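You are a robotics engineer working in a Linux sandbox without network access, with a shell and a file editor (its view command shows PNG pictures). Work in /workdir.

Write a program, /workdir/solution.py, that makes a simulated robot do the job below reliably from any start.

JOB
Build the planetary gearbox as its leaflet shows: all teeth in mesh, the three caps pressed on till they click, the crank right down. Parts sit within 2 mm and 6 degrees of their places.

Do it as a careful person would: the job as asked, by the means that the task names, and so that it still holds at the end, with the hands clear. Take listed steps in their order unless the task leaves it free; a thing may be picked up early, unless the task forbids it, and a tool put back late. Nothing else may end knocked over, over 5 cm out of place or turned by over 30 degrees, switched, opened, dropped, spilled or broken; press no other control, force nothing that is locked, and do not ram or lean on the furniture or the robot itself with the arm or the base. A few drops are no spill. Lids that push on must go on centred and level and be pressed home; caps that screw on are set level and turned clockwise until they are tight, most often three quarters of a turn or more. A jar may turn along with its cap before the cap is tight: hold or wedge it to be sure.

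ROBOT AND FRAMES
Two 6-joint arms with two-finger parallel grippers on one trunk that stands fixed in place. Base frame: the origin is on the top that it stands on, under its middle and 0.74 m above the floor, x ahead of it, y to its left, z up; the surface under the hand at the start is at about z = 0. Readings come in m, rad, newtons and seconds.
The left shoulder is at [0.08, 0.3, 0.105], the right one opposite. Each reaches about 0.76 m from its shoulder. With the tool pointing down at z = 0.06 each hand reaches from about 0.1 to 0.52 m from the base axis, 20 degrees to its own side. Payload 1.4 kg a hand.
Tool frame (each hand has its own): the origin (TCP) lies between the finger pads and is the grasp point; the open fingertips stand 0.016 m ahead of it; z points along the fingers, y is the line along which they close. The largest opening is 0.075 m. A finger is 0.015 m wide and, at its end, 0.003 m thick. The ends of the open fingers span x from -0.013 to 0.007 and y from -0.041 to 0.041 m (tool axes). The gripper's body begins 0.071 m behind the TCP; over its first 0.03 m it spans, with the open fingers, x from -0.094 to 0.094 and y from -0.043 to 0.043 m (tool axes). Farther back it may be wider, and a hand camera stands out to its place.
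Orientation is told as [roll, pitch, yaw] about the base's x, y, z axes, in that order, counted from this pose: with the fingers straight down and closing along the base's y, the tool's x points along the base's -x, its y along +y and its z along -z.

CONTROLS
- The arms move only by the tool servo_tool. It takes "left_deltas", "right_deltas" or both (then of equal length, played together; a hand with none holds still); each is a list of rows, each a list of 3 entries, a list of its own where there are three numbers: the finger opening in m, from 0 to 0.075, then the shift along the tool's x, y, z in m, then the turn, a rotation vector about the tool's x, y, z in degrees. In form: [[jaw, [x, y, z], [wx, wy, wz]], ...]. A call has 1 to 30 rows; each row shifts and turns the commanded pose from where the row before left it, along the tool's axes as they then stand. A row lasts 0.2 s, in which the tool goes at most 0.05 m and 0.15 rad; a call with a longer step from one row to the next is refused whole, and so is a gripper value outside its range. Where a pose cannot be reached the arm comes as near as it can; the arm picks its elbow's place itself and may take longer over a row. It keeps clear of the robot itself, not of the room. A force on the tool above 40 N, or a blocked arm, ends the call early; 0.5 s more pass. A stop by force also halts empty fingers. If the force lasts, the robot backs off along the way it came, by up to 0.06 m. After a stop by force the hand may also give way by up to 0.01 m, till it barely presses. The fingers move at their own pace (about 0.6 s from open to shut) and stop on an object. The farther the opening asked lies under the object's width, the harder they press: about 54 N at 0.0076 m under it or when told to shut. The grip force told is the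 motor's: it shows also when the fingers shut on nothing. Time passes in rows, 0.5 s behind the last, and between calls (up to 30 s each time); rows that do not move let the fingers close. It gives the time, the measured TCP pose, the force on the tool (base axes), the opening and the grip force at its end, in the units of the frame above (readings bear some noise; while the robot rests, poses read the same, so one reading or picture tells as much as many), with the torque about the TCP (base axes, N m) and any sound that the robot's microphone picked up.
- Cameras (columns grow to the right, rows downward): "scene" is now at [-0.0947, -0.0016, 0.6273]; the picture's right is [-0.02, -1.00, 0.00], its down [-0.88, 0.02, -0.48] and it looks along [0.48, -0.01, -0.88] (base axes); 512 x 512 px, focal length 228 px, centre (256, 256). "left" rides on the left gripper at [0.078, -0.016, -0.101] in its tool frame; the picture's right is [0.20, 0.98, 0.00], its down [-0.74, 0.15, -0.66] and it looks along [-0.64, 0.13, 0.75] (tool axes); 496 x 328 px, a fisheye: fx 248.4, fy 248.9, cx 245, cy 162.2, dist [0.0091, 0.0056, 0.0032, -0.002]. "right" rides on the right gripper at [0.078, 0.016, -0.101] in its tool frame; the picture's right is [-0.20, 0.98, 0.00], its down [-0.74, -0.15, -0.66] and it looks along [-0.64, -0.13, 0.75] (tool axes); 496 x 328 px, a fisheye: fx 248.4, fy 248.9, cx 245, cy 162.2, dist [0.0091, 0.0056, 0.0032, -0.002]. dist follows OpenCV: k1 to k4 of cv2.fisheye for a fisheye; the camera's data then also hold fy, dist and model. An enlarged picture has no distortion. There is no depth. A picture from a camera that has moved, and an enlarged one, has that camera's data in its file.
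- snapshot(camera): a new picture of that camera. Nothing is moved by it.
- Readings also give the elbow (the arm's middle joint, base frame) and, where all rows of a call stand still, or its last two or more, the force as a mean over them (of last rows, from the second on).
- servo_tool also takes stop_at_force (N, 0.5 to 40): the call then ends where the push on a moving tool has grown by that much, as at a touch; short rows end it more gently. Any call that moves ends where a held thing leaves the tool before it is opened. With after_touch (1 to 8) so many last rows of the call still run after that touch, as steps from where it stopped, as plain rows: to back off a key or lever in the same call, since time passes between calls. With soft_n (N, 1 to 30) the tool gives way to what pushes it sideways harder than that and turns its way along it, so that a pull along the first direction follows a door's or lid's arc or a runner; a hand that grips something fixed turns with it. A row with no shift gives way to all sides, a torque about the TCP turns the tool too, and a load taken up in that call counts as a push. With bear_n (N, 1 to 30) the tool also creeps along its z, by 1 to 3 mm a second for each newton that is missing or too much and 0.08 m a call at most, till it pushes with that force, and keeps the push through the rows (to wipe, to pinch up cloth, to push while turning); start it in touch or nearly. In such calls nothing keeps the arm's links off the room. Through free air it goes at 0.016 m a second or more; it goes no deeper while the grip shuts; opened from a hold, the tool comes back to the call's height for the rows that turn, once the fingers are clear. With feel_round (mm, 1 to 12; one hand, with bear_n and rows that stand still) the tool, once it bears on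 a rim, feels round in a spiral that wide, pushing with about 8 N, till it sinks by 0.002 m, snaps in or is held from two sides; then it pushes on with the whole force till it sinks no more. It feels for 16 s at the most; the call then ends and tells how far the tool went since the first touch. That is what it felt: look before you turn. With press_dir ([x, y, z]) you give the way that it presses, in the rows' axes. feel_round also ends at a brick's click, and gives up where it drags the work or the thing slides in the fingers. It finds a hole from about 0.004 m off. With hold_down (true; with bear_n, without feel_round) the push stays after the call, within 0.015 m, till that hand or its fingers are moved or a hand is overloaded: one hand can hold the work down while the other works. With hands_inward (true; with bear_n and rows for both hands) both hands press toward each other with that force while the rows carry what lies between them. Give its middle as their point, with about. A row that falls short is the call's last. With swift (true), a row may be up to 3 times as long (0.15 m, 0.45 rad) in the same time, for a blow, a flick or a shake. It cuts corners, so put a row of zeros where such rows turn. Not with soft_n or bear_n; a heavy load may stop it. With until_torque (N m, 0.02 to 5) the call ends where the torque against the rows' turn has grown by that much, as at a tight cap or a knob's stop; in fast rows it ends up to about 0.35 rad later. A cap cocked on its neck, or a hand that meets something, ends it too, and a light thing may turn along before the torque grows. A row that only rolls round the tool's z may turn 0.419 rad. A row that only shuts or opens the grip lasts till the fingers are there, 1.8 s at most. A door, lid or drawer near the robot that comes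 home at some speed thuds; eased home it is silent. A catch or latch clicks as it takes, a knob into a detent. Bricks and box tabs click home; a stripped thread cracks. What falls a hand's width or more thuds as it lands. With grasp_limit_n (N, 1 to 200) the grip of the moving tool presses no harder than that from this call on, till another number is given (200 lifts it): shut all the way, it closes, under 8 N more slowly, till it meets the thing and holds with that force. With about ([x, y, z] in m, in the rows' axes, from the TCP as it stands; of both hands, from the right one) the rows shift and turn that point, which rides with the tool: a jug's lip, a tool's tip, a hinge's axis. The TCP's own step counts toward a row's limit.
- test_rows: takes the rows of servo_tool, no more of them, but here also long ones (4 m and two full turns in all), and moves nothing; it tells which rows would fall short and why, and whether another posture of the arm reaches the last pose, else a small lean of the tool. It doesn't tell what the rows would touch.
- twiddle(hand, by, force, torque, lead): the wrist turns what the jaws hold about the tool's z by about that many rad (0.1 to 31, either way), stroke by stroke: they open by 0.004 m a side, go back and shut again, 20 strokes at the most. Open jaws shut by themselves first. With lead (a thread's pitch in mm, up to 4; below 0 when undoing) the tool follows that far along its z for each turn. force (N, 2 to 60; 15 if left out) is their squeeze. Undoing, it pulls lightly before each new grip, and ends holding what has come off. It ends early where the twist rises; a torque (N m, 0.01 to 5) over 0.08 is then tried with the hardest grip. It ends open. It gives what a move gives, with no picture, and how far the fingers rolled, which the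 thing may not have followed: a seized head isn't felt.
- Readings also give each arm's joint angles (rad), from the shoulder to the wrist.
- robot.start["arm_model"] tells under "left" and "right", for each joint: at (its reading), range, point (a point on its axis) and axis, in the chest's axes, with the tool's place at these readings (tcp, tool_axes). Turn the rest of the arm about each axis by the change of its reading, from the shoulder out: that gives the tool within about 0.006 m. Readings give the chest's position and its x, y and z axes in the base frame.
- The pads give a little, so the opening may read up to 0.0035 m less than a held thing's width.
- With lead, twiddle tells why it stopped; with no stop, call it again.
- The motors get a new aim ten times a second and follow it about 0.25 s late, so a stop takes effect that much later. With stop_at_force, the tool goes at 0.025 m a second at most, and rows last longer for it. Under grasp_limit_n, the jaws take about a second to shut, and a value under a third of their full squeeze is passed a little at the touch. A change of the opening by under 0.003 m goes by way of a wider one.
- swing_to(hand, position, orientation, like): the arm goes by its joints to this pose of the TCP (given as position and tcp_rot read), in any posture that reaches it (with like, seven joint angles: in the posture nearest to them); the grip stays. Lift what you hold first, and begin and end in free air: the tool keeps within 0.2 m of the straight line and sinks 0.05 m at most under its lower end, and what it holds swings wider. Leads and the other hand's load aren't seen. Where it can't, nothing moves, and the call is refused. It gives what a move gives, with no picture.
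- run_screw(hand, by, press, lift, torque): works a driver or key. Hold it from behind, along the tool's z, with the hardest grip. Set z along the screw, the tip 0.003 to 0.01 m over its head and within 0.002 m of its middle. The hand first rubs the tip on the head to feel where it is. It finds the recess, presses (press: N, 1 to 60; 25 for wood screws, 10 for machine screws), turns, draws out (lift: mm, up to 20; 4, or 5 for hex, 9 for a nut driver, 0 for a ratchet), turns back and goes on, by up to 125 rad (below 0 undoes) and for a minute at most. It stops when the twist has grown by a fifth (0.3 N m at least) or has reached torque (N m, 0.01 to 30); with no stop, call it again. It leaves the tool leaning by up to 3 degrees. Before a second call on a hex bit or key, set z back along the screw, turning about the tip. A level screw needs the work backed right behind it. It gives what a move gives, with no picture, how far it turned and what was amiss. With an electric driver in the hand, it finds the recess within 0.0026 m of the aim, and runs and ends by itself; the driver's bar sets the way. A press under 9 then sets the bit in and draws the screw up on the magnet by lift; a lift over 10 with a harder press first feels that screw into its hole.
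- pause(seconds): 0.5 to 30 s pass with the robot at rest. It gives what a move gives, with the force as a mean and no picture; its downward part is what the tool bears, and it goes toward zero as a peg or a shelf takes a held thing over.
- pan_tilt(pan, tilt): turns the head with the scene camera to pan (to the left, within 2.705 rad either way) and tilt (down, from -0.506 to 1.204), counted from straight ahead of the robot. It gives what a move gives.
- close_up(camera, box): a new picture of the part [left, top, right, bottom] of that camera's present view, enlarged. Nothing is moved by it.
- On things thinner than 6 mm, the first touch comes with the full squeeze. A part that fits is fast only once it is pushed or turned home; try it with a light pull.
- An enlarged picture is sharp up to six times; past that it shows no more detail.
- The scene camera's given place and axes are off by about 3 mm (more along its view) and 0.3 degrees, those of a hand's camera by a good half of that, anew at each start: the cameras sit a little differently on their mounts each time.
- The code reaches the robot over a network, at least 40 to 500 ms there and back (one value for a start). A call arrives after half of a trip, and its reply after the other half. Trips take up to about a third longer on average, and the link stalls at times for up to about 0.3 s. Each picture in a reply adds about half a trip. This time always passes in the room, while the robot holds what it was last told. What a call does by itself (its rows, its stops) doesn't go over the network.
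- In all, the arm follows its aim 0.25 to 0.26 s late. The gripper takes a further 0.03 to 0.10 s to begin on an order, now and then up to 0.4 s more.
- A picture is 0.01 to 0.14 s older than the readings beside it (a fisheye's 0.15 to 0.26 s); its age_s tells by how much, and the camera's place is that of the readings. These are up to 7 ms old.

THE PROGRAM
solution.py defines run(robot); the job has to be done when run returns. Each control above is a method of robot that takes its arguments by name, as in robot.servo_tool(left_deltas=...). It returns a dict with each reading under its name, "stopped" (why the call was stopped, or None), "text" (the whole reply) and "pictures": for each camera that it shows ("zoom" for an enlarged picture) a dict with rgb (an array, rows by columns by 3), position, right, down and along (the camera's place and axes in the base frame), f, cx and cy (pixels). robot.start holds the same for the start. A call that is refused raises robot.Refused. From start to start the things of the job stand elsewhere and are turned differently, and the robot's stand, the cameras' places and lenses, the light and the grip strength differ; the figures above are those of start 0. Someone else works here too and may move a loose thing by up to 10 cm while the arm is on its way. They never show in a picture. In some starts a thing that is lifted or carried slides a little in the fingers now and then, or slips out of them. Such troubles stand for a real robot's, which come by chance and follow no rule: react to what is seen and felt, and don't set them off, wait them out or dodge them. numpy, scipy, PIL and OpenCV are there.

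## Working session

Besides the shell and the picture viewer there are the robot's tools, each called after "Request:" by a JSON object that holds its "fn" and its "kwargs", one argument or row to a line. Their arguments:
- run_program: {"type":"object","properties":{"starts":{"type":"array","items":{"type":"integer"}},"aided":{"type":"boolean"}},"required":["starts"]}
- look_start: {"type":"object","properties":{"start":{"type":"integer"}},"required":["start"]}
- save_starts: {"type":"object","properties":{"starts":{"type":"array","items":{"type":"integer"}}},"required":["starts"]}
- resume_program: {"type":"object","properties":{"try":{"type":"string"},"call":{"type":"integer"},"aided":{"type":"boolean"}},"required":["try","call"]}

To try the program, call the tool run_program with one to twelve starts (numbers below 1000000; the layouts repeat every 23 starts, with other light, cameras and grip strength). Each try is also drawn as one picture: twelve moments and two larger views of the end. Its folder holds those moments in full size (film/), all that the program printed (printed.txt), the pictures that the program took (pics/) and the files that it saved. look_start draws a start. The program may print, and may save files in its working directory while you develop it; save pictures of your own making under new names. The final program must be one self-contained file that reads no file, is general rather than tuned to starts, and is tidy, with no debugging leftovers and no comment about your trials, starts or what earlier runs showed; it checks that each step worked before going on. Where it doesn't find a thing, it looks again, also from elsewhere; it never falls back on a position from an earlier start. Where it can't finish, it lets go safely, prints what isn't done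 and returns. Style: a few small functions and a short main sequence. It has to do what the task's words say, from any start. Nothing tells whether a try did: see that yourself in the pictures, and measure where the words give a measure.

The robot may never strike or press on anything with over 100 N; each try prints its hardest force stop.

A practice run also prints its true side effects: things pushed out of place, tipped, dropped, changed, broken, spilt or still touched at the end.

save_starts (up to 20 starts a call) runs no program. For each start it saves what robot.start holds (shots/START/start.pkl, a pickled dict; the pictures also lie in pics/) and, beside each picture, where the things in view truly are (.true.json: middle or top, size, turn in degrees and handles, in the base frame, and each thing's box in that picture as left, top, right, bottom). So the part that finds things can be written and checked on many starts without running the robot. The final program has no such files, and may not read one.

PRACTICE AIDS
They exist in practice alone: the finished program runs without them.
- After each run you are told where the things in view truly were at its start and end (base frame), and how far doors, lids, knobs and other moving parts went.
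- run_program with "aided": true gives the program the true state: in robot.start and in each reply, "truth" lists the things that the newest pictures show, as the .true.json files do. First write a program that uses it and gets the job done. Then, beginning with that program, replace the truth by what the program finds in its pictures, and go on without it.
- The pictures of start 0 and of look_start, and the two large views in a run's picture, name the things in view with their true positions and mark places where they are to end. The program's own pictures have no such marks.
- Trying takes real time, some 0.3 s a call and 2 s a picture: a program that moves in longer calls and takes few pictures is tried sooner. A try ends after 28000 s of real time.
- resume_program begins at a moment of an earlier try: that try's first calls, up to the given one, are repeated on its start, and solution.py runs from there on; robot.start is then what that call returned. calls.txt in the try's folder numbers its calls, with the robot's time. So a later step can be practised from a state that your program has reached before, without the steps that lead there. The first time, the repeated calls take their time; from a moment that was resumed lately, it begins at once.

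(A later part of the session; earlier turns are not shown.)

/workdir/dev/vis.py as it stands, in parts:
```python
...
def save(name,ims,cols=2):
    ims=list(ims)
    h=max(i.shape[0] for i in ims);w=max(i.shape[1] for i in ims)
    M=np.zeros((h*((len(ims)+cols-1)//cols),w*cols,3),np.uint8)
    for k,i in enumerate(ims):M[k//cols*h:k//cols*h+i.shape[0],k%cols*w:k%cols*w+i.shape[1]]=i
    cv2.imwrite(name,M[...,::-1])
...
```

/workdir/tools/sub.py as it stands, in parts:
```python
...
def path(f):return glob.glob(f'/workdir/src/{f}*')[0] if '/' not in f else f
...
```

View /tmp/s64.png

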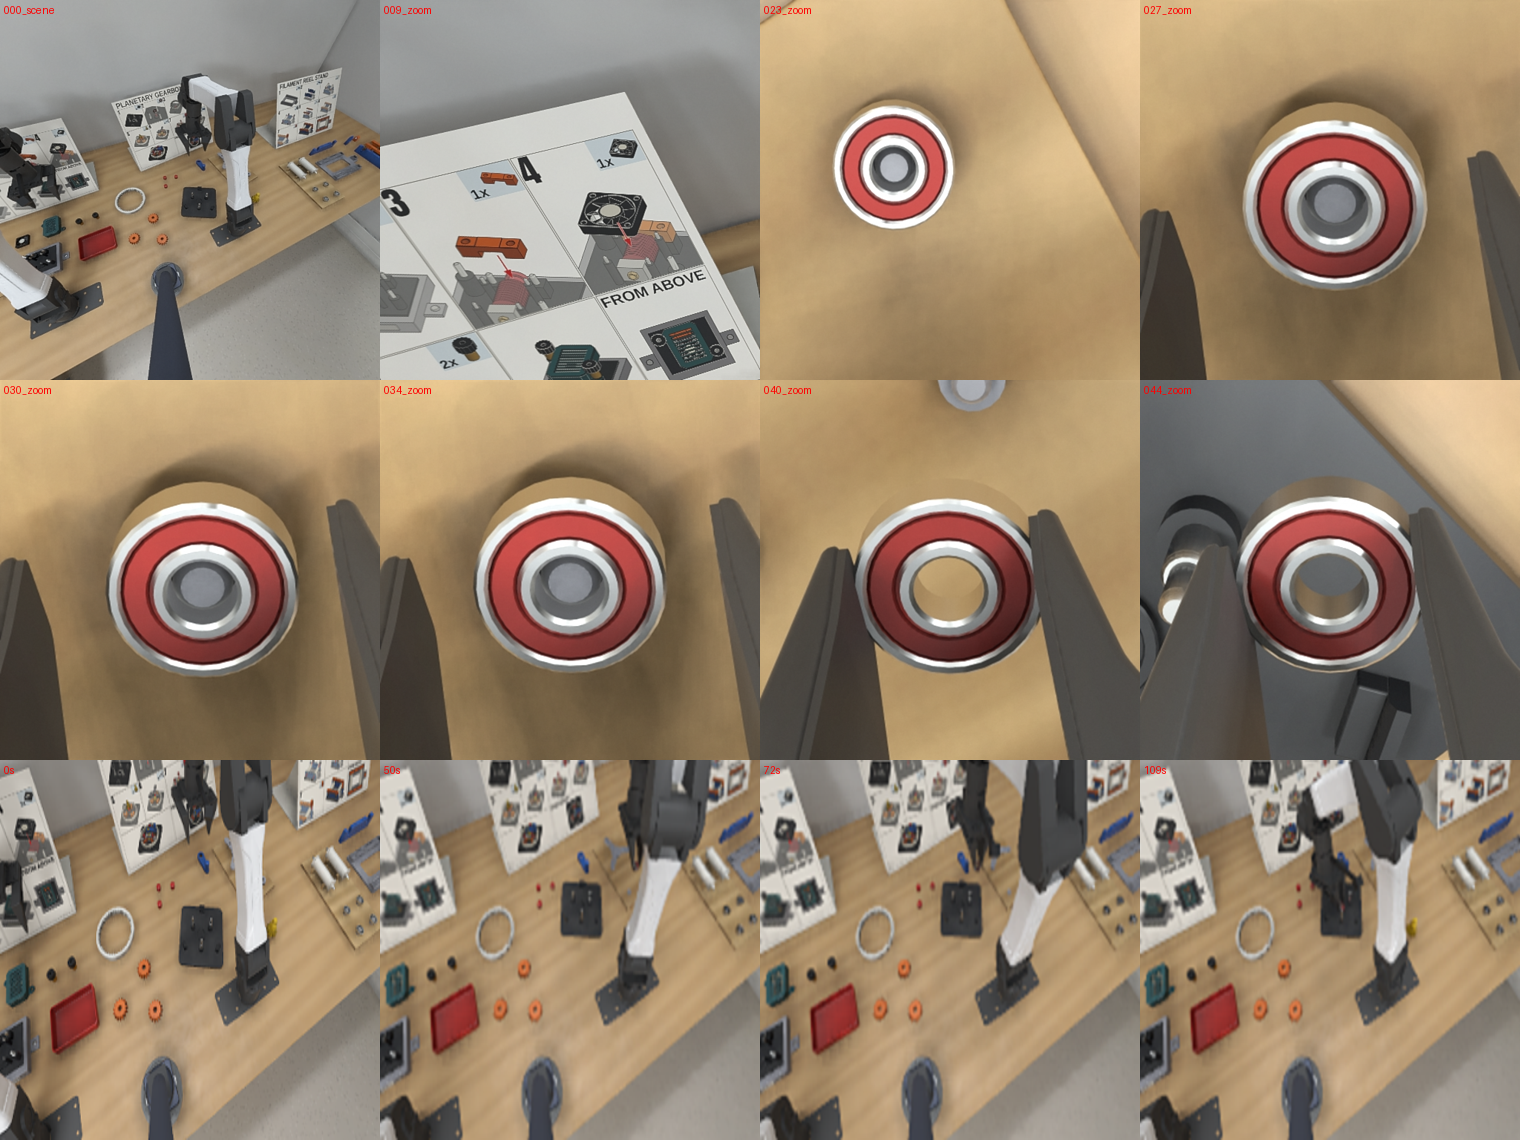

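Request:
{"fn": "run_program", "kwargs": {
  "starts": [257,258,259,260,261,262,263,264,266,267,268,81],
  "aided": false
}}

```text
start 257: the program ran to its end; ended at 1039 s after 807 calls; force stops 0; side effects: none; picture: runs/050_start257/film.png
truly, at the start (base frame, m): gearbox base middle [0.264, -0.268, 0.023], turned -87.0 degrees; red-sealed bearing middle [0.235, -0.455, 0.022], turned -82.0 degrees; ring gear middle [0.34, -0.034, 0.007], turned 91.0 degrees; planet gear middle [0.129, -0.208, 0.007], turned 77.0 degrees; planet gear middle [0.234, -0.092, 0.007], turned 108.0 degrees; planet gear middle [0.177, 0.014, 0.007], turned -173.0 degrees; sun gear middle [0.297, -0.606, 0.014], turned 10.0 degrees; three-armed carrier middle [0.371, -0.469, 0.022], turned -74.0 degrees; crank middle [0.431, -0.364, 0.017], turned -10.0 degrees; post cap middle [0.439, -0.297, 0.007], turned -28.0 degrees; post cap middle [0.449, -0.193, 0.007], turned -112.0 degrees; post cap middle [0.424, -0.129, 0.007], turned 159.0 degrees; slatted cowl middle [0.36, 0.285, 0.01], turned -90.0 degrees; cooling fan middle [0.345, 0.385, 0.005], turned -90.0 degrees; printhead leaflet middle [0.559, 0.31, 0.133], turned -90.0 degrees; thumb nut middle [0.33, 0.185, 0.015], turned -90.0 degrees
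truly, at the end (base frame, m): gearbox base middle [0.264, -0.268, 0.023], turned -87.0 degrees; ring gear middle [0.264, -0.268, 0.024], turned 35.0 degrees; planet gear middle [0.298, -0.266, 0.024], turned 69.0 degrees; planet gear middle [0.246, -0.239, 0.024], turned 93.0 degrees; planet gear middle [0.248, -0.298, 0.024], turned 94.0 degrees; sun gear middle [0.265, -0.268, 0.037], turned 128.0 degrees; three-armed carrier middle [0.277, -0.267, 0.034], turned -87.0 degrees; crank middle [0.288, -0.267, 0.067], turned 3.0 degrees; post cap middle [0.246, -0.24, 0.043], turned 179.0 degrees; post cap middle [0.249, -0.298, 0.043], turned 147.0 degrees; printhead leaflet middle [0.559, 0.31, 0.133], turned -90.0 degrees; slatted cowl middle [0.36, 0.285, 0.01], turned -90.0 degrees; thumb nut middle [0.33, 0.185, 0.015], turned -90.0 degrees; cooling fan middle [0.345, 0.385, 0.005], turned -90.0 degrees; gearbox leaflet middle [0.619, -0.253, 0.133], turned -89.0 degrees; burnt hotend middle [0.232, 0.452, 0.024], turned -90.0 degrees
The gearbox is built.

start 258: the program ran to its end; ended at 1113 s after 838 calls; force stops 0; side effects: none; picture: runs/050_start258/film.png
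truly, at the start (base frame, m): gearbox base middle [0.189, 0.026, 0.023], turned -51.0 degrees; red-sealed bearing middle [0.241, -0.147, 0.022], turned -91.0 degrees; ring gear middle [0.373, 0.242, 0.007], turned -75.0 degrees; planet gear middle [0.18, 0.174, 0.007], turned -80.0 degrees; planet gear middle [0.255, 0.192, 0.007], turned -80.0 degrees; planet gear middle [0.201, 0.284, 0.007], turned 105.0 degrees; sun gear middle [0.133, -0.161, 0.027], turned -15.0 degrees; three-armed carrier middle [0.373, -0.181, 0.022], turned -83.0 degrees; crank middle [0.345, 0.069, 0.017], turned -119.0 degrees; post cap middle [0.358, 0.139, 0.007], turned -144.0 degrees; post cap middle [0.41, 0.086, 0.007], turned 108.0 degrees; post cap middle [0.382, -0.061, 0.007], turned -110.0 degrees; thumb nut middle [0.33, 0.425, 0.015], turned -90.0 degrees; gearbox parts board middle [0.318, -0.182, 0.012], turned -91.0 degrees; thumb nut middle [0.33, 0.485, 0.015], turned -90.0 degrees; reject tray middle [0.22, 0.435, 0.013], turned -90.0 degrees
truly, at the end (base frame, m): gearbox base middle [0.189, 0.025, 0.023], turned -51.0 degrees; ring gear middle [0.189, 0.024, 0.024], turned -150.0 degrees; planet gear middle [0.215, 0.046, 0.024], turned -36.0 degrees; planet gear middle [0.157, 0.037, 0.024], turned -106.0 degrees; planet gear middle [0.194, -0.008, 0.024], turned 13.0 degrees; sun gear middle [0.188, 0.025, 0.037], turned 40.0 degrees; three-armed carrier middle [0.198, 0.033, 0.034], turned -51.0 degrees; crank middle [0.192, 0.002, 0.067], turned -81.0 degrees; post cap middle [0.215, 0.046, 0.043], turned -134.0 degrees; post cap middle [0.194, -0.008, 0.043], turned 97.0 degrees; post cap middle [0.157, 0.037, 0.043], turned -84.0 degrees; thumb nut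 middle [0.33, 0.425, 0.015], turned -90.0 degrees; gearbox parts board middle [0.318, -0.182, 0.012], turned -91.0 degrees; thumb nut middle [0.33, 0.485, 0.015], turned -90.0 degrees
Fitting the bearing: the right arm stopped: stopped in row 5 (right hand): the held thing left the tool; the commanded pose is now the measured one.
The gearbox is built.

start 259: the program ran to its end; ended at 985 s after 686 calls; force stops 0; side effects: none; picture: runs/050_start259/film.png
truly, at the start (base frame, m): gearbox base middle [0.303, -0.224, 0.023], turned -84.0 degrees; red-sealed bearing middle [0.231, -0.427, 0.022], turned -85.0 degrees; ring gear middle [0.384, -0.032, 0.007], turned -84.0 degrees; planet gear middle [0.169, -0.211, 0.007], turned 107.0 degrees; planet gear middle [0.213, -0.056, 0.007], turned -18.0 degrees; planet gear middle [0.101, -0.091, 0.007], turned 9.0 degrees; sun gear middle [0.155, -0.485, 0.027], turned -27.0 degrees; three-armed carrier middle [0.366, -0.447, 0.022], turned -77.0 degrees; crank middle [0.471, -0.374, 0.017], turned -84.0 degrees; post cap middle [0.456, -0.125, 0.007], turned 172.0 degrees; post cap middle [0.423, -0.208, 0.007], turned 68.0 degrees; post cap middle [0.415, -0.157, 0.007], turned -86.0 degrees; slatted cowl middle [0.36, 0.285, 0.01], turned -90.0 degrees; cooling fan middle [0.345, 0.385, 0.005], turned -90.0 degrees; printhead leaflet middle [0.559, 0.31, 0.133], turned -90.0 degrees; thumb nut middle [0.33, 0.185, 0.015], turned -90.0 degrees
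truly, at the end (base frame, m): gearbox base middle [0.303, -0.225, 0.023], turned -84.0 degrees; red-sealed bearing middle [0.303, -0.225, 0.013], turned -91.0 degrees; ring gear middle [0.303, -0.225, 0.024], turned -90.0 degrees; planet gear middle [0.337, -0.221, 0.024], turned 121.0 degrees; planet gear middle [0.283, -0.197, 0.024], turned -69.0 degrees; planet gear middle [0.289, -0.256, 0.024], turned -69.0 degrees; sun gear middle [0.304, -0.224, 0.037], turned 70.0 degrees; three-armed carrier middle [0.316, -0.223, 0.034], turned -84.0 degrees; crank middle [0.327, -0.222, 0.067], turned 6.0 degrees; post cap middle [0.289, -0.256, 0.043], turned 65.0 degrees; post cap middle [0.283, -0.197, 0.043], turned -76.0 degrees; printhead leaflet middle [0.559, 0.31, 0.133], turned -90.0 degrees; slatted cowl middle [0.36, 0.285, 0.01], turned -90.0 degrees; thumb nut middle [0.33, 0.185, 0.015], turned -90.0 degrees; cooling fan middle [0.345, 0.385, 0.005], turned -90.0 degrees
The gearbox is built.

start 260: the program ran to its end; ended at 731 s after 640 calls; force stops 0; side effects: none; picture: runs/050_start260/film.png
truly, at the start (base frame, m): gearbox base middle [0.266, -0.242, 0.023], turned -89.0 degrees; red-sealed bearing middle [0.191, -0.428, 0.022], turned -84.0 degrees; ring gear middle [0.385, -0.048, 0.007], turned 18.0 degrees; planet gear middle [0.152, -0.084, 0.007], turned -161.0 degrees; planet gear middle [0.127, -0.163, 0.007], turned -149.0 degrees; planet gear middle [0.257, -0.047, 0.007], turned -51.0 degrees; sun gear middle [0.257, -0.57, 0.027], turned 35.0 degrees; three-armed carrier middle [0.326, -0.448, 0.022], turned -76.0 degrees; crank middle [0.424, -0.315, 0.017], turned -43.0 degrees; post cap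 middle [0.445, -0.157, 0.007], turned -106.0 degrees; post cap middle [0.387, -0.236, 0.007], turned 132.0 degrees; post cap middle [0.439, -0.225, 0.007], turned 146.0 degrees; slatted cowl middle [0.36, 0.285, 0.01], turned -90.0 degrees; cooling fan middle [0.345, 0.385, 0.005], turned -90.0 degrees; printhead leaflet middle [0.559, 0.31, 0.133], turned -90.0 degrees; thumb nut middle [0.33, 0.185, 0.015], turned -90.0 degrees
truly, at the end (base frame, m): gearbox base middle [0.266, -0.242, 0.023], turned -89.0 degrees; ring gear middle [0.265, -0.242, 0.024], turned 10.0 degrees; planet gear middle [0.248, -0.213, 0.024], turned 146.0 degrees; planet gear middle [0.299, -0.241, 0.024], turned -166.0 degrees; planet gear middle [0.25, -0.272, 0.024], turned -70.0 degrees; sun gear middle [0.266, -0.242, 0.037], turned 121.0 degrees; three-armed carrier middle [0.279, -0.242, 0.034], turned -89.0 degrees; crank middle [0.289, -0.241, 0.067], turned 2.0 degrees; post cap middle [0.25, -0.272, 0.043], turned -138.0 degrees; post cap middle [0.248, -0.213, 0.043], turned 78.0 degrees; printhead leaflet middle [0.559, 0.31, 0.133], turned -90.0 degrees; gearbox leaflet middle [0.601, -0.29, 0.133], turned -90.0 degrees; slatted cowl middle [0.36, 0.285, 0.01], turned -90.0 degrees; thumb nut middle [0.33, 0.185, 0.015], turned -90.0 degrees; cooling fan middle [0.345, 0.385, 0.005], turned -90.0 degrees
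The gearbox is built.

start 261: the program ran to its end; ended at 981 s after 890 calls; force stops 0; side effects: none; picture: runs/050_start261/film.png
truly, at the start (base frame, m): gearbox base middle [0.293, -0.231, 0.023], turned 0.0 degrees; red-sealed bearing middle [0.155, -0.449, 0.022], turned -94.0 degrees; ring gear middle [0.398, -0.06, 0.007], turned 28.0 degrees; planet gear middle [0.147, -0.167, 0.007], turned 97.0 degrees; planet gear middle [0.232, -0.098, 0.007], turned 106.0 degrees; planet gear middle [0.147, -0.036, 0.007], turned 63.0 degrees; sun gear middle [0.346, -0.356, 0.027], turned 153.0 degrees; three-armed carrier middle [0.286, -0.489, 0.022], turned -86.0 degrees; crank middle [0.445, -0.37, 0.017], turned -174.0 degrees; post cap middle [0.476, -0.314, 0.007], turned -28.0 degrees; post cap middle [0.451, -0.228, 0.007], turned -69.0 degrees; post cap middle [0.413, -0.295, 0.007], turned 41.0 degrees; slatted cowl middle [0.36, 0.285, 0.01], turned -90.0 degrees; cooling fan middle [0.345, 0.385, 0.005], turned -90.0 degrees; printhead leaflet middle [0.559, 0.31, 0.133], turned -90.0 degrees; thumb nut middle [0.33, 0.185, 0.015], turned -90.0 degrees
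truly, at the end (base frame, m): gearbox base middle [0.293, -0.231, 0.023], turned 0.0 degrees; red-sealed bearing middle [0.293, -0.231, 0.013], turned -124.0 degrees; ring gear middle [0.293, -0.231, 0.024], turned 58.0 degrees; planet gear middle [0.264, -0.248, 0.024], turned 69.0 degrees; planet gear middle [0.293, -0.197, 0.024], turned 95.0 degrees; planet gear middle [0.322, -0.247, 0.024], turned -3.0 degrees; sun gear middle [0.293, -0.231, 0.037], turned 148.0 degrees; three-armed carrier middle [0.304, -0.237, 0.034], turned -119.0 degrees; crank middle [0.273, -0.244, 0.067], turned -149.0 degrees; post cap middle [0.322, -0.248, 0.043], turned -46.0 degrees; post cap middle [0.264, -0.248, 0.043], turned 125.0 degrees; post cap middle [0.293, -0.197, 0.043], turned 135.0 degrees; printhead leaflet middle [0.559, 0.31, 0.133], turned -90.0 degrees; slatted cowl middle [0.36, 0.285, 0.01], turned -90.0 degrees; thumb nut middle [0.33, 0.185, 0.015], turned -90.0 degrees; cooling fan middle [0.345, 0.385, 0.005], turned -90.0 degrees
The gearbox is built.

start 262: the program ran to its end; ended at 1137 s after 963 calls; force stops 0; side effects: none; picture: runs/050_start262/film.png
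truly, at the start (base frame, m): gearbox base middle [0.146, -0.124, 0.023], turned -78.0 degrees; red-sealed bearing middle [0.166, -0.265, 0.022], turned -97.0 degrees; ring gear middle [0.33, 0.091, 0.007], turned -106.0 degrees; planet gear middle [0.19, 0.052, 0.007], turned -108.0 degrees; planet gear middle [0.21, 0.131, 0.007], turned -161.0 degrees; planet gear middle [0.022, 0.099, 0.007], turned 67.0 degrees; sun gear middle [0.24, -0.425, 0.027], turned -116.0 degrees; three-armed carrier middle [0.294, -0.312, 0.022], turned -89.0 degrees; crank middle [0.319, -0.176, 0.017], turned 177.0 degrees; post cap middle [0.262, -0.133, 0.007], turned -103.0 degrees; post cap middle [0.375, -0.028, 0.007], turned -112.0 degrees; thumb nut middle [0.28, 0.275, 0.015], turned -90.0 degrees; thumb nut middle [0.28, 0.335, 0.015], turned -90.0 degrees; gearbox parts board middle [0.24, -0.308, 0.012], turned -97.0 degrees; slatted cowl middle [0.31, 0.435, 0.01], turned -90.0 degrees; printhead leaflet middle [0.509, 0.46, 0.133], turned -90.0 degrees
truly, at the end (base frame, m): gearbox base middle [0.146, -0.124, 0.023], turned -78.0 degrees; ring gear middle [0.146, -0.124, 0.024], turned -131.0 degrees; planet gear middle [0.179, -0.117, 0.024], turned -126.0 degrees; planet gear middle [0.136, -0.157, 0.024], turned 161.0 degrees; planet gear middle [0.123, -0.099, 0.024], turned 114.0 degrees; sun gear middle [0.146, -0.125, 0.037], turned -52.0 degrees; three-armed carrier middle [0.137, -0.115, 0.034], turned 43.0 degrees; crank middle [0.139, -0.147, 0.067], turned -108.0 degrees; post cap middle [0.179, -0.117, 0.043], turned -103.0 degrees; post cap middle [0.123, -0.099, 0.043], turned -86.0 degrees; post cap middle [0.136, -0.157, 0.043], turned 172.0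 degrees; thumb nut middle [0.28, 0.275, 0.015], turned -90.0 degrees; thumb nut middle [0.28, 0.335, 0.015], turned -90.0 degrees; gearbox parts board middle [0.24, -0.308, 0.012], turned -97.0 degrees; printhead leaflet middle [0.509, 0.46, 0.133], turned -90.0 degrees; gearbox leaflet middle [0.565, -0.174, 0.133], turned -93.0 degrees
Fitting the carrier: the carrier is gone.
The gearbox is built.

start 263: the program ran to its end; ended at 960 s after 798 calls; force stops 0; side effects: none; picture: runs/050_start263/film.png
truly, at the start (base frame, m): gearbox base middle [0.232, 0.044, 0.023], turned -34.0 degrees; red-sealed bearing middle [0.224, -0.18, 0.022], turned -86.0 degrees; ring gear middle [0.357, 0.237, 0.007], turned -85.0 degrees; planet gear middle [0.166, 0.195, 0.007], turned 168.0 degrees; planet gear middle [0.23, 0.287, 0.007], turned -85.0 degrees; planet gear middle [0.365, 0.34, 0.007], turned 89.0 degrees; sun gear middle [0.256, -0.356, 0.014], turned 30.0 degrees; three-armed carrier middle [0.359, -0.204, 0.022], turned -78.0 degrees; crank middle [0.411, -0.055, 0.017], turned 38.0 degrees; post cap middle [0.464, 0.027, 0.007], turned 124.0 degrees; post cap middle [0.367, 0.023, 0.007], turned 151.0 degrees; post cap middle [0.39, 0.104, 0.007], turned -112.0 degrees; gearbox parts board middle [0.304, -0.209, 0.012], turned -86.0 degrees; thumb nut middle [0.33, 0.425, 0.015], turned -90.0 degrees; thumb nut middle [0.33, 0.485, 0.015], turned -90.0 degrees; reject tray middle [0.22, 0.435, 0.013], turned -90.0 degrees
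truly, at the end (base frame, m): gearbox base middle [0.223, 0.044, 0.023], turned -32.0 degrees; ring gear middle [0.223, 0.044, 0.024], turned -148.0 degrees; planet gear middle [0.241, 0.072, 0.024], turned 130.0 degrees; planet gear middle [0.189, 0.045, 0.024], turned -159.0 degrees; planet gear middle [0.239, 0.014, 0.024], turned 34.0 degrees; sun gear middle [0.223, 0.044, 0.037], turned -2.0 degrees; three-armed carrier middle [0.229, 0.054, 0.034], turned -32.0 degrees; crank middle [0.235, 0.063, 0.067], turned 59.0 degrees; post cap middle [0.238, 0.014, 0.043], turned 67.0 degrees; post cap middle [0.241, 0.072, 0.043], turned 135.0 degrees; post cap middle [0.189, 0.045, 0.043], turned 167.0 degrees; gearbox parts board middle [0.304, -0.209, 0.012], turned -86.0 degrees
The gearbox is built.

start 264: the program ran to its end; ended at 715 s after 685 calls; force stops 0; side effects: none; picture: runs/050_start264/film.png
truly, at the start (base frame, m): gearbox base middle [0.264, -0.193, 0.023], turned -99.0 degrees; red-sealed bearing middle [0.227, -0.326, 0.022], turned -90.0 degrees; ring gear middle [0.409, 0.042, 0.007], turned -166.0 degrees; planet gear middle [0.105, -0.155, 0.007], turned -75.0 degrees; planet gear middle [0.174, -0.029, 0.007], turned 127.0 degrees; planet gear middle [0.271, 0.077, 0.007], turned 17.0 degrees; sun gear middle [0.348, -0.455, 0.027], turned 61.0 degrees; three-armed carrier middle [0.36, -0.358, 0.022], turned -82.0 degrees; crank middle [0.408, -0.233, 0.017], turned -48.0 degrees; post cap middle [0.374, -0.141, 0.007], turned 72.0 degrees; post cap middle [0.479, -0.101, 0.007], turned 77.0 degrees; post cap middle [0.434, -0.165, 0.007], turned 28.0 degrees; thumb nut middle [0.33, 0.285, 0.015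], turned -90.0 degrees; thumb nut middle [0.33, 0.225, 0.015], turned -90.0 degrees; slatted cowl middle [0.36, 0.385, 0.01], turned -90.0 degrees; gearbox parts board middle [0.305, -0.36, 0.012], turned -90.0 degrees
truly, at the end (base frame, m): gearbox base middle [0.264, -0.194, 0.023], turned -99.0 degrees; ring gear middle [0.264, -0.194, 0.024], turned 135.0 degrees; planet gear middle [0.297, -0.199, 0.024], turned -84.0 degrees; planet gear middle [0.251, -0.162, 0.024], turned 83.0 degrees; planet gear middle [0.243, -0.22, 0.024], turned -34.0 degrees; sun gear middle [0.264, -0.194, 0.037], turned 113.0 degrees; three-armed carrier middle [0.276, -0.196, 0.034], turned -99.0 degrees; crank middle [0.287, -0.198, 0.067], turned -9.0 degrees; post cap middle [0.242, -0.22, 0.043], turned -28.0 degrees; post cap middle [0.252, -0.162, 0.043], turned -37.0 degrees; thumb nut middle [0.33, 0.285, 0.015], turned -90.0 degrees; thumb nut middle [0.33, 0.225, 0.015], turned -90.0 degrees; printhead leaflet middle [0.559, 0.41, 0.133], turned -90.0 degrees; gearbox parts board middle [0.305, -0.36, 0.012], turned -90.0 degrees; slatted cowl middle [0.36, 0.385, 0.01], turned -90.0 degrees; reject tray middle [0.22, 0.235, 0.013], turned -90.0 degrees
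The gearbox is built.

start 266: the program ran to its end; ended at 1267 s after 843 calls; force stops 0; side effects: none; picture: runs/050_start266/film.png
truly, at the start (base frame, m): gearbox base middle [0.297, 0.07, 0.023], turned -93.0 degrees; red-sealed bearing middle [0.273, -0.161, 0.022], turned -88.0 degrees; ring gear middle [0.405, 0.264, 0.007], turned -161.0 degrees; planet gear middle [0.166, 0.032, 0.007], turned 65.0 degrees; planet gear middle [0.273, 0.218, 0.007], turned 75.0 degrees; planet gear middle [0.157, 0.212, 0.007], turned 4.0 degrees; sun gear middle [0.17, -0.196, 0.027], turned 72.0 degrees; three-armed carrier middle [0.407, -0.189, 0.022], turned -80.0 degrees; crank middle [0.443, -0.061, 0.017], turned -45.0 degrees; post cap middle [0.405, 0.107, 0.007], turned 39.0 degrees; post cap middle [0.413, 0.05, 0.007], turned -70.0 degrees; post cap middle [0.455, 0.014, 0.007], turned 100.0 degrees; gearbox parts board middle [0.352, -0.192, 0.012], turned -88.0 degrees; thumb nut middle [0.33, 0.425, 0.015], turned -90.0 degrees; thumb nut middle [0.33, 0.485, 0.015], turned -90.0 degrees; reject tray middle [0.22, 0.435, 0.013], turned -90.0 degrees
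truly, at the end (base frame, m): gearbox base middle [0.297, 0.07, 0.023], turned -93.0 degrees; red-sealed bearing middle [0.297, 0.07, 0.013], turned -124.0 degrees; ring gear middle [0.298, 0.07, 0.024], turned 151.0 degrees; planet gear middle [0.331, 0.068, 0.024], turned 68.0 degrees; planet gear middle [0.282, 0.101, 0.024], turned 67.0 degrees; planet gear middle [0.279, 0.042, 0.024], turned -52.0 degrees; sun gear middle [0.297, 0.07, 0.037], turned 176.0 degrees; three-armed carrier middle [0.31, 0.07, 0.034], turned -93.0 degrees; crank middle [0.287, 0.091, 0.067], turned 116.0 degrees; post cap middle [0.331, 0.068, 0.043], turned 111.0 degrees; post cap middle [0.282, 0.101, 0.043], turned -55.0 degrees; post cap middle [0.278, 0.042, 0.043], turned 75.0 degrees; thumb nut middle [0.33, 0.425, 0.015], turned -90.0 degrees; gearbox parts board middle [0.352, -0.192, 0.012], turned -88.0 degrees
Fitting the ring gear: the ring gear is not in the hand.
Fitting the ring gear: the left arm stopped: stopped in row 1 (left hand): the held thing left the tool; the commanded pose is now the measured one.
The gearbox is built.

start 267: the program ran to its end; ended at 1155 s after 775 calls; force stops 0; side effects: none; picture: runs/050_start267/film.png
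truly, at the start (base frame, m): gearbox base middle [0.207, -0.11, 0.023], turned 84.0 degrees; red-sealed bearing middle [0.184, -0.263, 0.022], turned -90.0 degrees; ring gear middle [0.388, 0.168, 0.007], turned -84.0 degrees; planet gear middle [0.156, 0.042, 0.007], turned -148.0 degrees; planet gear middle [0.079, 0.046, 0.007], turned -170.0 degrees; planet gear middle [0.15, 0.218, 0.007], turned -10.0 degrees; sun gear middle [0.212, -0.379, 0.027], turned -40.0 degrees; three-armed carrier middle [0.317, -0.294, 0.022], turned -82.0 degrees; crank middle [0.336, -0.162, 0.017], turned -46.0 degrees; post cap middle [0.457, 0.016, 0.007], turned 65.0 degrees; post cap middle [0.407, 0.068, 0.007], turned -93.0 degrees; post cap middle [0.404, -0.08, 0.007], turned -80.0 degrees; thumb nut middle [0.33, 0.325, 0.015], turned -90.0 degrees; thumb nut middle [0.33, 0.385, 0.015], turned -90.0 degrees; gearbox parts board middle [0.262, -0.297, 0.012], turned -90.0 degrees; reject tray middle [0.22, 0.335, 0.013], turned -90.0 degrees
truly, at the end (base frame, m): gearbox base middle [0.207, -0.11, 0.023], turned 84.0 degrees; ring gear middle [0.207, -0.11, 0.024], turned -143.0 degrees; planet gear middle [0.173, -0.107, 0.024], turned -139.0 degrees; planet gear middle [0.22, -0.141, 0.024], turned -135.0 degrees; planet gear middle [0.227, -0.083, 0.024], turned -18.0 degrees; sun gear middle [0.207, -0.11, 0.037], turned 53.0 degrees; three-armed carrier middle [0.214, -0.1, 0.034], turned -36.0 degrees; crank middle [0.22, -0.092, 0.067], turned 54.0 degrees; post cap middle [0.226, -0.083, 0.043], turned -61.0 degrees; post cap middle [0.22, -0.141, 0.043], turned -91.0 degrees; post cap middle [0.173, -0.107, 0.043], turned -96.0 degrees; thumb nut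 middle [0.33, 0.325, 0.015], turned -90.0 degrees; gearbox parts board middle [0.262, -0.297, 0.012], turned -90.0 degrees; thumb nut middle [0.33, 0.385, 0.015], turned -90.0 degrees; reject tray middle [0.22, 0.335, 0.013], turned -90.0 degrees
The gearbox is built.

start 268: the program ran to its end; ended at 869 s after 689 calls; force stops 0; side effects: none; picture: runs/050_start268/film.png
truly, at the start (base frame, m): gearbox base middle [0.236, -0.211, 0.023], turned -91.0 degrees; red-sealed bearing middle [0.197, -0.383, 0.022], turned -116.0 degrees; ring gear middle [0.373, 0.042, 0.007], turned -4.0 degrees; planet gear middle [0.097, -0.147, 0.007], turned 5.0 degrees; planet gear middle [0.137, -0.053, 0.007], turned 81.0 degrees; planet gear middle [0.202, 0.07, 0.007], turned 40.0 degrees; sun gear middle [0.191, -0.473, 0.037], turned -156.0 degrees; three-armed carrier middle [0.302, -0.47, 0.022], turned -108.0 degrees; crank middle [0.405, -0.217, 0.017], turned -73.0 degrees; post cap middle [0.453, -0.071, 0.007], turned -66.0 degrees; post cap middle [0.35, -0.259, 0.007], turned 3.0 degrees; printhead leaflet middle [0.509, 0.36, 0.133], turned -90.0 degrees; slatted cowl middle [0.31, 0.335, 0.01], turned -90.0 degrees; gearbox leaflet middle [0.544, -0.329, 0.133], turned -91.0 degrees; thumb nut middle [0.28, 0.235, 0.015], turned -90.0 degrees; thumb nut middle [0.28, 0.175, 0.015], turned -90.0 degrees
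truly, at the end (base frame, m): gearbox base middle [0.236, -0.211, 0.023], turned -91.0 degrees; ring gear middle [0.236, -0.211, 0.024], turned -1.0 degrees; planet gear middle [0.27, -0.212, 0.024], turned -26.0 degrees; planet gear middle [0.219, -0.181, 0.024], turned 45.0 degrees; planet gear middle [0.218, -0.24, 0.024], turned -73.0 degrees; sun gear middle [0.235, -0.212, 0.037], turned -60.0 degrees; three-armed carrier middle [0.249, -0.211, 0.034], turned -91.0 degrees; crank middle [0.224, -0.231, 0.067], turned -121.0 degrees; post cap middle [0.218, -0.24, 0.043], turned -46.0 degrees; post cap middle [0.219, -0.182, 0.043], turned 4.0 degrees; post cap middle [0.269, -0.211, 0.043], turned 5.0 degrees; printhead leaflet middle [0.509, 0.36, 0.133], turned -90.0 degrees; gearbox leaflet middle [0.544, -0.329, 0.133], turned -91.0 degrees; slatted cowl middle [0.31, 0.335, 0.01], turned -90.0 degrees; thumb nut middle [0.28, 0.235, 0.015], turned -90.0 degrees; thumb nut middle [0.28, 0.175, 0.015], turned -90.0 degrees
The gearbox is built.

start 81: the program ran to its end; ended at 976 s after 753 calls; force stops 0; side effects: none; picture: runs/050_start81/film.png
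truly, at the start (base frame, m): gearbox base middle [0.148, -0.147, 0.023], turned 87.0 degrees; ring gear middle [0.408, 0.049, 0.007], turned 152.0 degrees; planet gear middle [0.328, -0.079, 0.007], turned -110.0 degrees; planet gear middle [0.145, -0.02, 0.007], turned -61.0 degrees; planet gear middle [0.258, 0.059, 0.007], turned 107.0 degrees; sun gear middle [0.173, -0.523, 0.014], turned 144.0 degrees; three-armed carrier middle [0.294, -0.396, 0.022], turned -81.0 degrees; crank middle [0.41, -0.308, 0.017], turned -66.0 degrees; post cap middle [0.349, -0.14, 0.007], turned -110.0 degrees; post cap middle [0.445, -0.238, 0.007], turned -106.0 degrees; post cap middle [0.421, -0.077, 0.007], turned 71.0 degrees; thumb nut middle [0.33, 0.285, 0.015], turned -90.0 degrees; thumb nut middle [0.33, 0.225, 0.015], turned -90.0 degrees; slatted cowl middle [0.36, 0.385, 0.01], turned -90.0 degrees; printhead leaflet middle [0.559, 0.41, 0.133], turned -90.0 degrees; reject tray middle [0.22, 0.235, 0.013], turned -90.0 degrees
truly, at the end (base frame, m): gearbox base middle [0.149, -0.146, 0.023], turned 87.0 degrees; ring gear middle [0.149, -0.146, 0.024], turned -141.0 degrees; planet gear middle [0.164, -0.177, 0.024], turned -113.0 degrees; planet gear middle [0.115, -0.144, 0.024], turned -90.0 degrees; planet gear middle [0.167, -0.118, 0.024], turned 103.0 degrees; sun gear middle [0.149, -0.146, 0.037], turned -3.0 degrees; three-armed carrier middle [0.156, -0.135, 0.034], turned -33.0 degrees; crank middle [0.161, -0.128, 0.067], turned 57.0 degrees; post cap middle [0.115, -0.144, 0.043], turned -123.0 degrees; post cap middle [0.164, -0.177, 0.043], turned 82.0 degrees; thumb nut middle [0.33, 0.285, 0.015], turned -90.0 degrees; thumb nut middle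 [0.33, 0.225, 0.015], turned -90.0 degrees; printhead leaflet middle [0.559, 0.41, 0.133], turned -90.0 degrees; slatted cowl middle [0.36, 0.385, 0.01], turned -90.0 degrees; gearbox parts board middle [0.239, -0.399, 0.012], turned -89.0 degrees; reject tray middle [0.22, 0.235, 0.013], turned -90.0 degrees
The gearbox is built.
```

```bash
cd /workdir && python3 -c "
from PIL import Image, ImageDraw
import glob,os
for run in ('049','050'):
    ds=sorted(glob.glob(f'runs/{run}_start*'))
    W=Image.new('RGB',(400*4,400*3))
    for i,d in enumerate(ds):
        zs=sorted(glob.glob(d+'/pics/*_zoom.png'),key=lambda p:int(os.path.basename(p).split('_')[0]))
        im=Image.open(zs[-1]).convert('RGB').resize((400,400))
        ImageDraw.Draw(im).text((4,4),d.split('/')[-1]+' '+os.path.basename(zs[-1]),fill=(255,0,0))
        W.paste(im,(400*(i%4),400*(i//4)))
    W.save(f'/tmp/end_{run}.png')
"; cmp solution.py runs/050_start81/solution.py && cmp solution.py runs/049_start64/solution.py && echo same; grep -n "open(\|truth\|pickle\|import " solution.py; for d in runs/049_* runs/050_*; do if [ $(wc -l < $d/printed.txt) -gt 1 ]; then echo $d; cut -c1-150 $d/printed.txt; fi; done
```

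```text
same
2:from collections import namedtuple
3:from contextlib import suppress
4:from functools import lru_cache
6:import cv2
7:import numpy as np
8:from numpy.linalg import inv, norm, solve
9:from scipy.spatial import KDTree
10:from scipy.spatial.transform import Rotation
runs/049_start253
Fitting the planet gear: the planet gear is not where it was.
The gearbox is built.
runs/049_start256
Fitting the ring gear: the right arm stopped: stopped in row 9 (right hand): the held thing left the tool; the commanded pose is now the measured one.
Fitting the ring gear: the ring gear is not in the hand.
Fitting the ring gear: the right arm stopped: stopped in row 1 (right hand): the held thing left the tool; the commanded pose is now the measured one.
Fitting the planet gear: the planet gear is not where it was.
The gearbox is built.
runs/049_start64
Fitting the bearing: the bearing is not where it was.
The gearbox is built.
runs/050_start258
Fitting the bearing: the right arm stopped: stopped in row 5 (right hand): the held thing left the tool; the commanded pose is now the measured one.
The gearbox is built.
runs/050_start262
Fitting the carrier: the carrier is gone.
The gearbox is built.
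runs/050_start266
Fitting the ring gear: the ring gear is not in the hand.
Fitting the ring gear: the left arm stopped: stopped in row 1 (left hand): the held thing left the tool; the commanded pose is now the measured one.
The gearbox is built.
```

View /tmp/end_050.png

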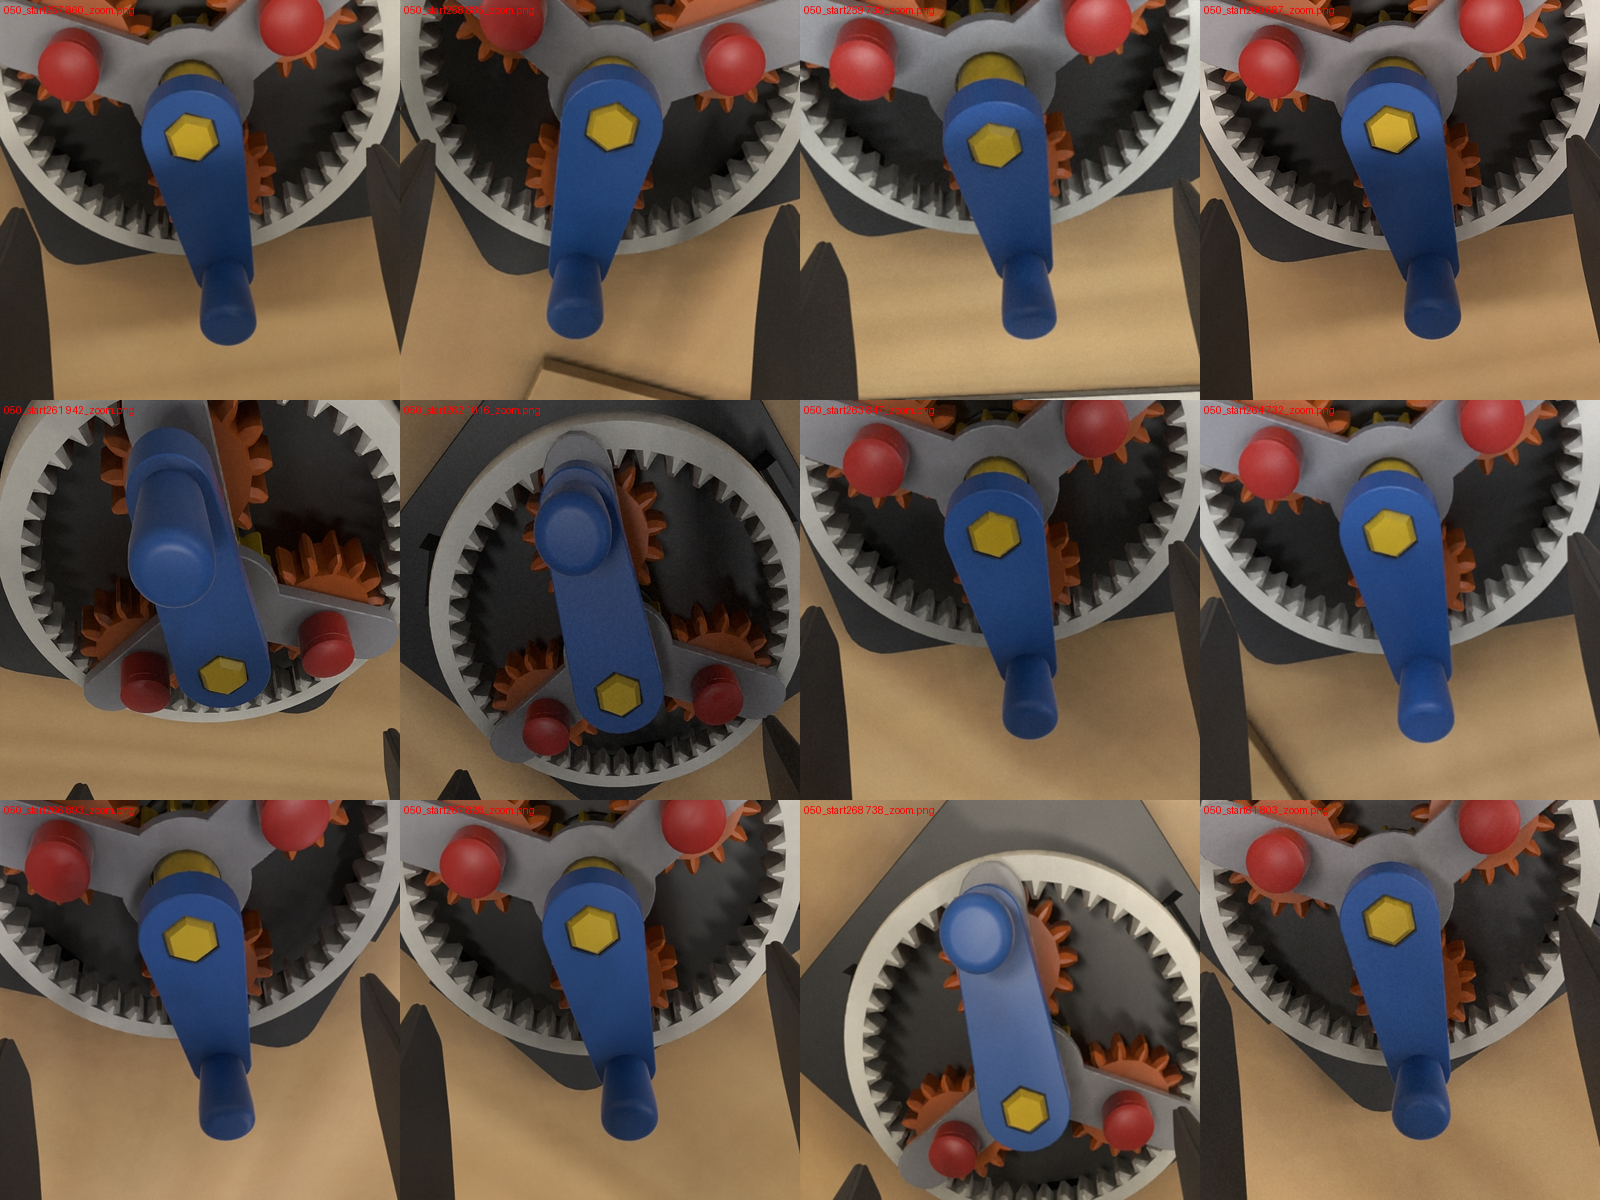

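View /tmp/end_049.png

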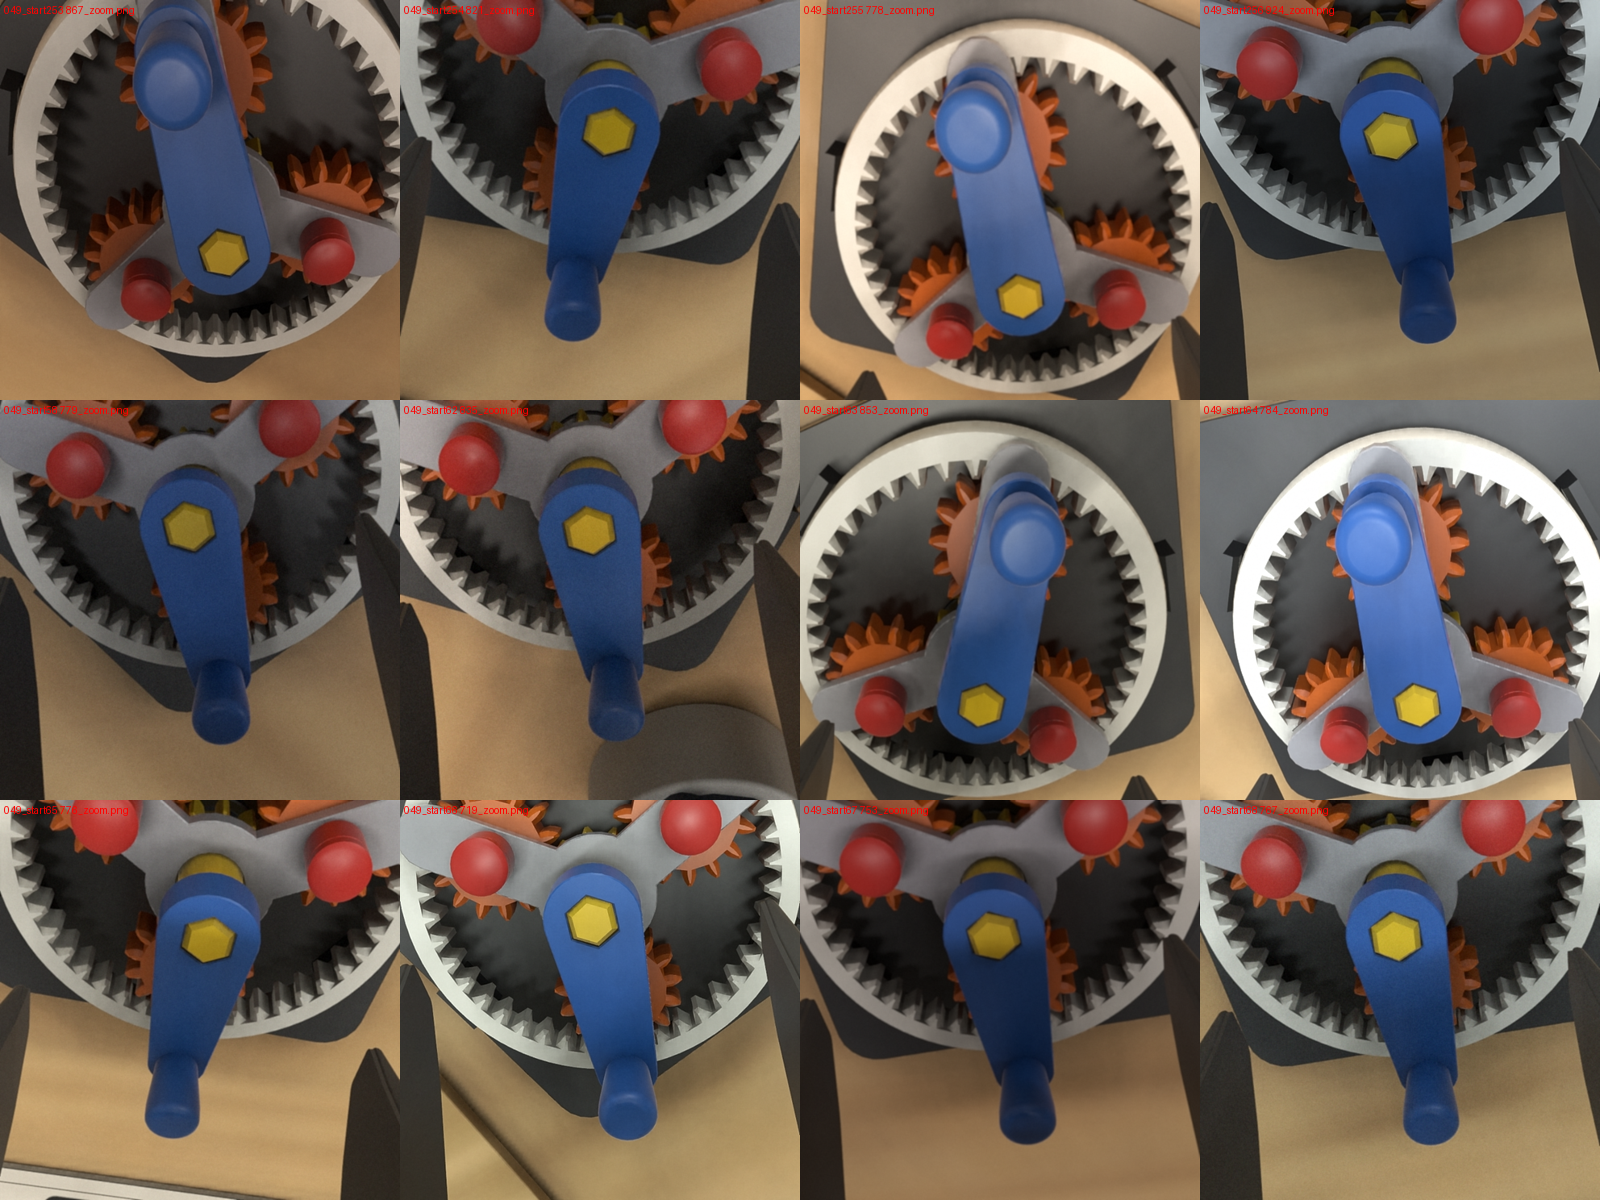

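```bash
cd /workdir && cat > /tmp/third.py <<'E'
from PIL import Image, ImageDraw
import glob,os,cv2,numpy as np
def stats(p):
    im=cv2.resize(cv2.imread(p),(300,300)); h=cv2.cvtColor(im,cv2.COLOR_BGR2HSV)
    blue=((h[...,0]>100)&(h[...,0]<125)&(h[...,1]>120)&(h[...,2]>50)).mean()
    yellow=((h[...,0]>21)&(h[...,0]<32)&(h[...,1]>150)&(h[...,2]>60)).mean()
    return blue,yellow
ds=sorted(glob.glob('runs/049_start*'))+sorted(glob.glob('runs/050_start*'))
W=Image.new('RGB',(280*6,280*4))
for i,d in enumerate(ds):
    zs=sorted(glob.glob(d+'/pics/*_zoom.png'),key=lambda p:int(os.path.basename(p).split('_')[0]))
    pick=None
    for p in zs[::-1]:
        b,y=stats(p)
        if b<0.004 and y>0.006: pick=p;break
    im=Image.open(pick).convert('RGB').resize((280,280))
    ImageDraw.Draw(im).text((4,4),d.split('start')[-1]+' '+os.path.basename(pick),fill=(0,255,0))
    W.paste(im,(280*(i%6),280*(i//6)))
W.save('/tmp/third.png')
E
python3 /tmp/third.py
```

```text
(no output)
```

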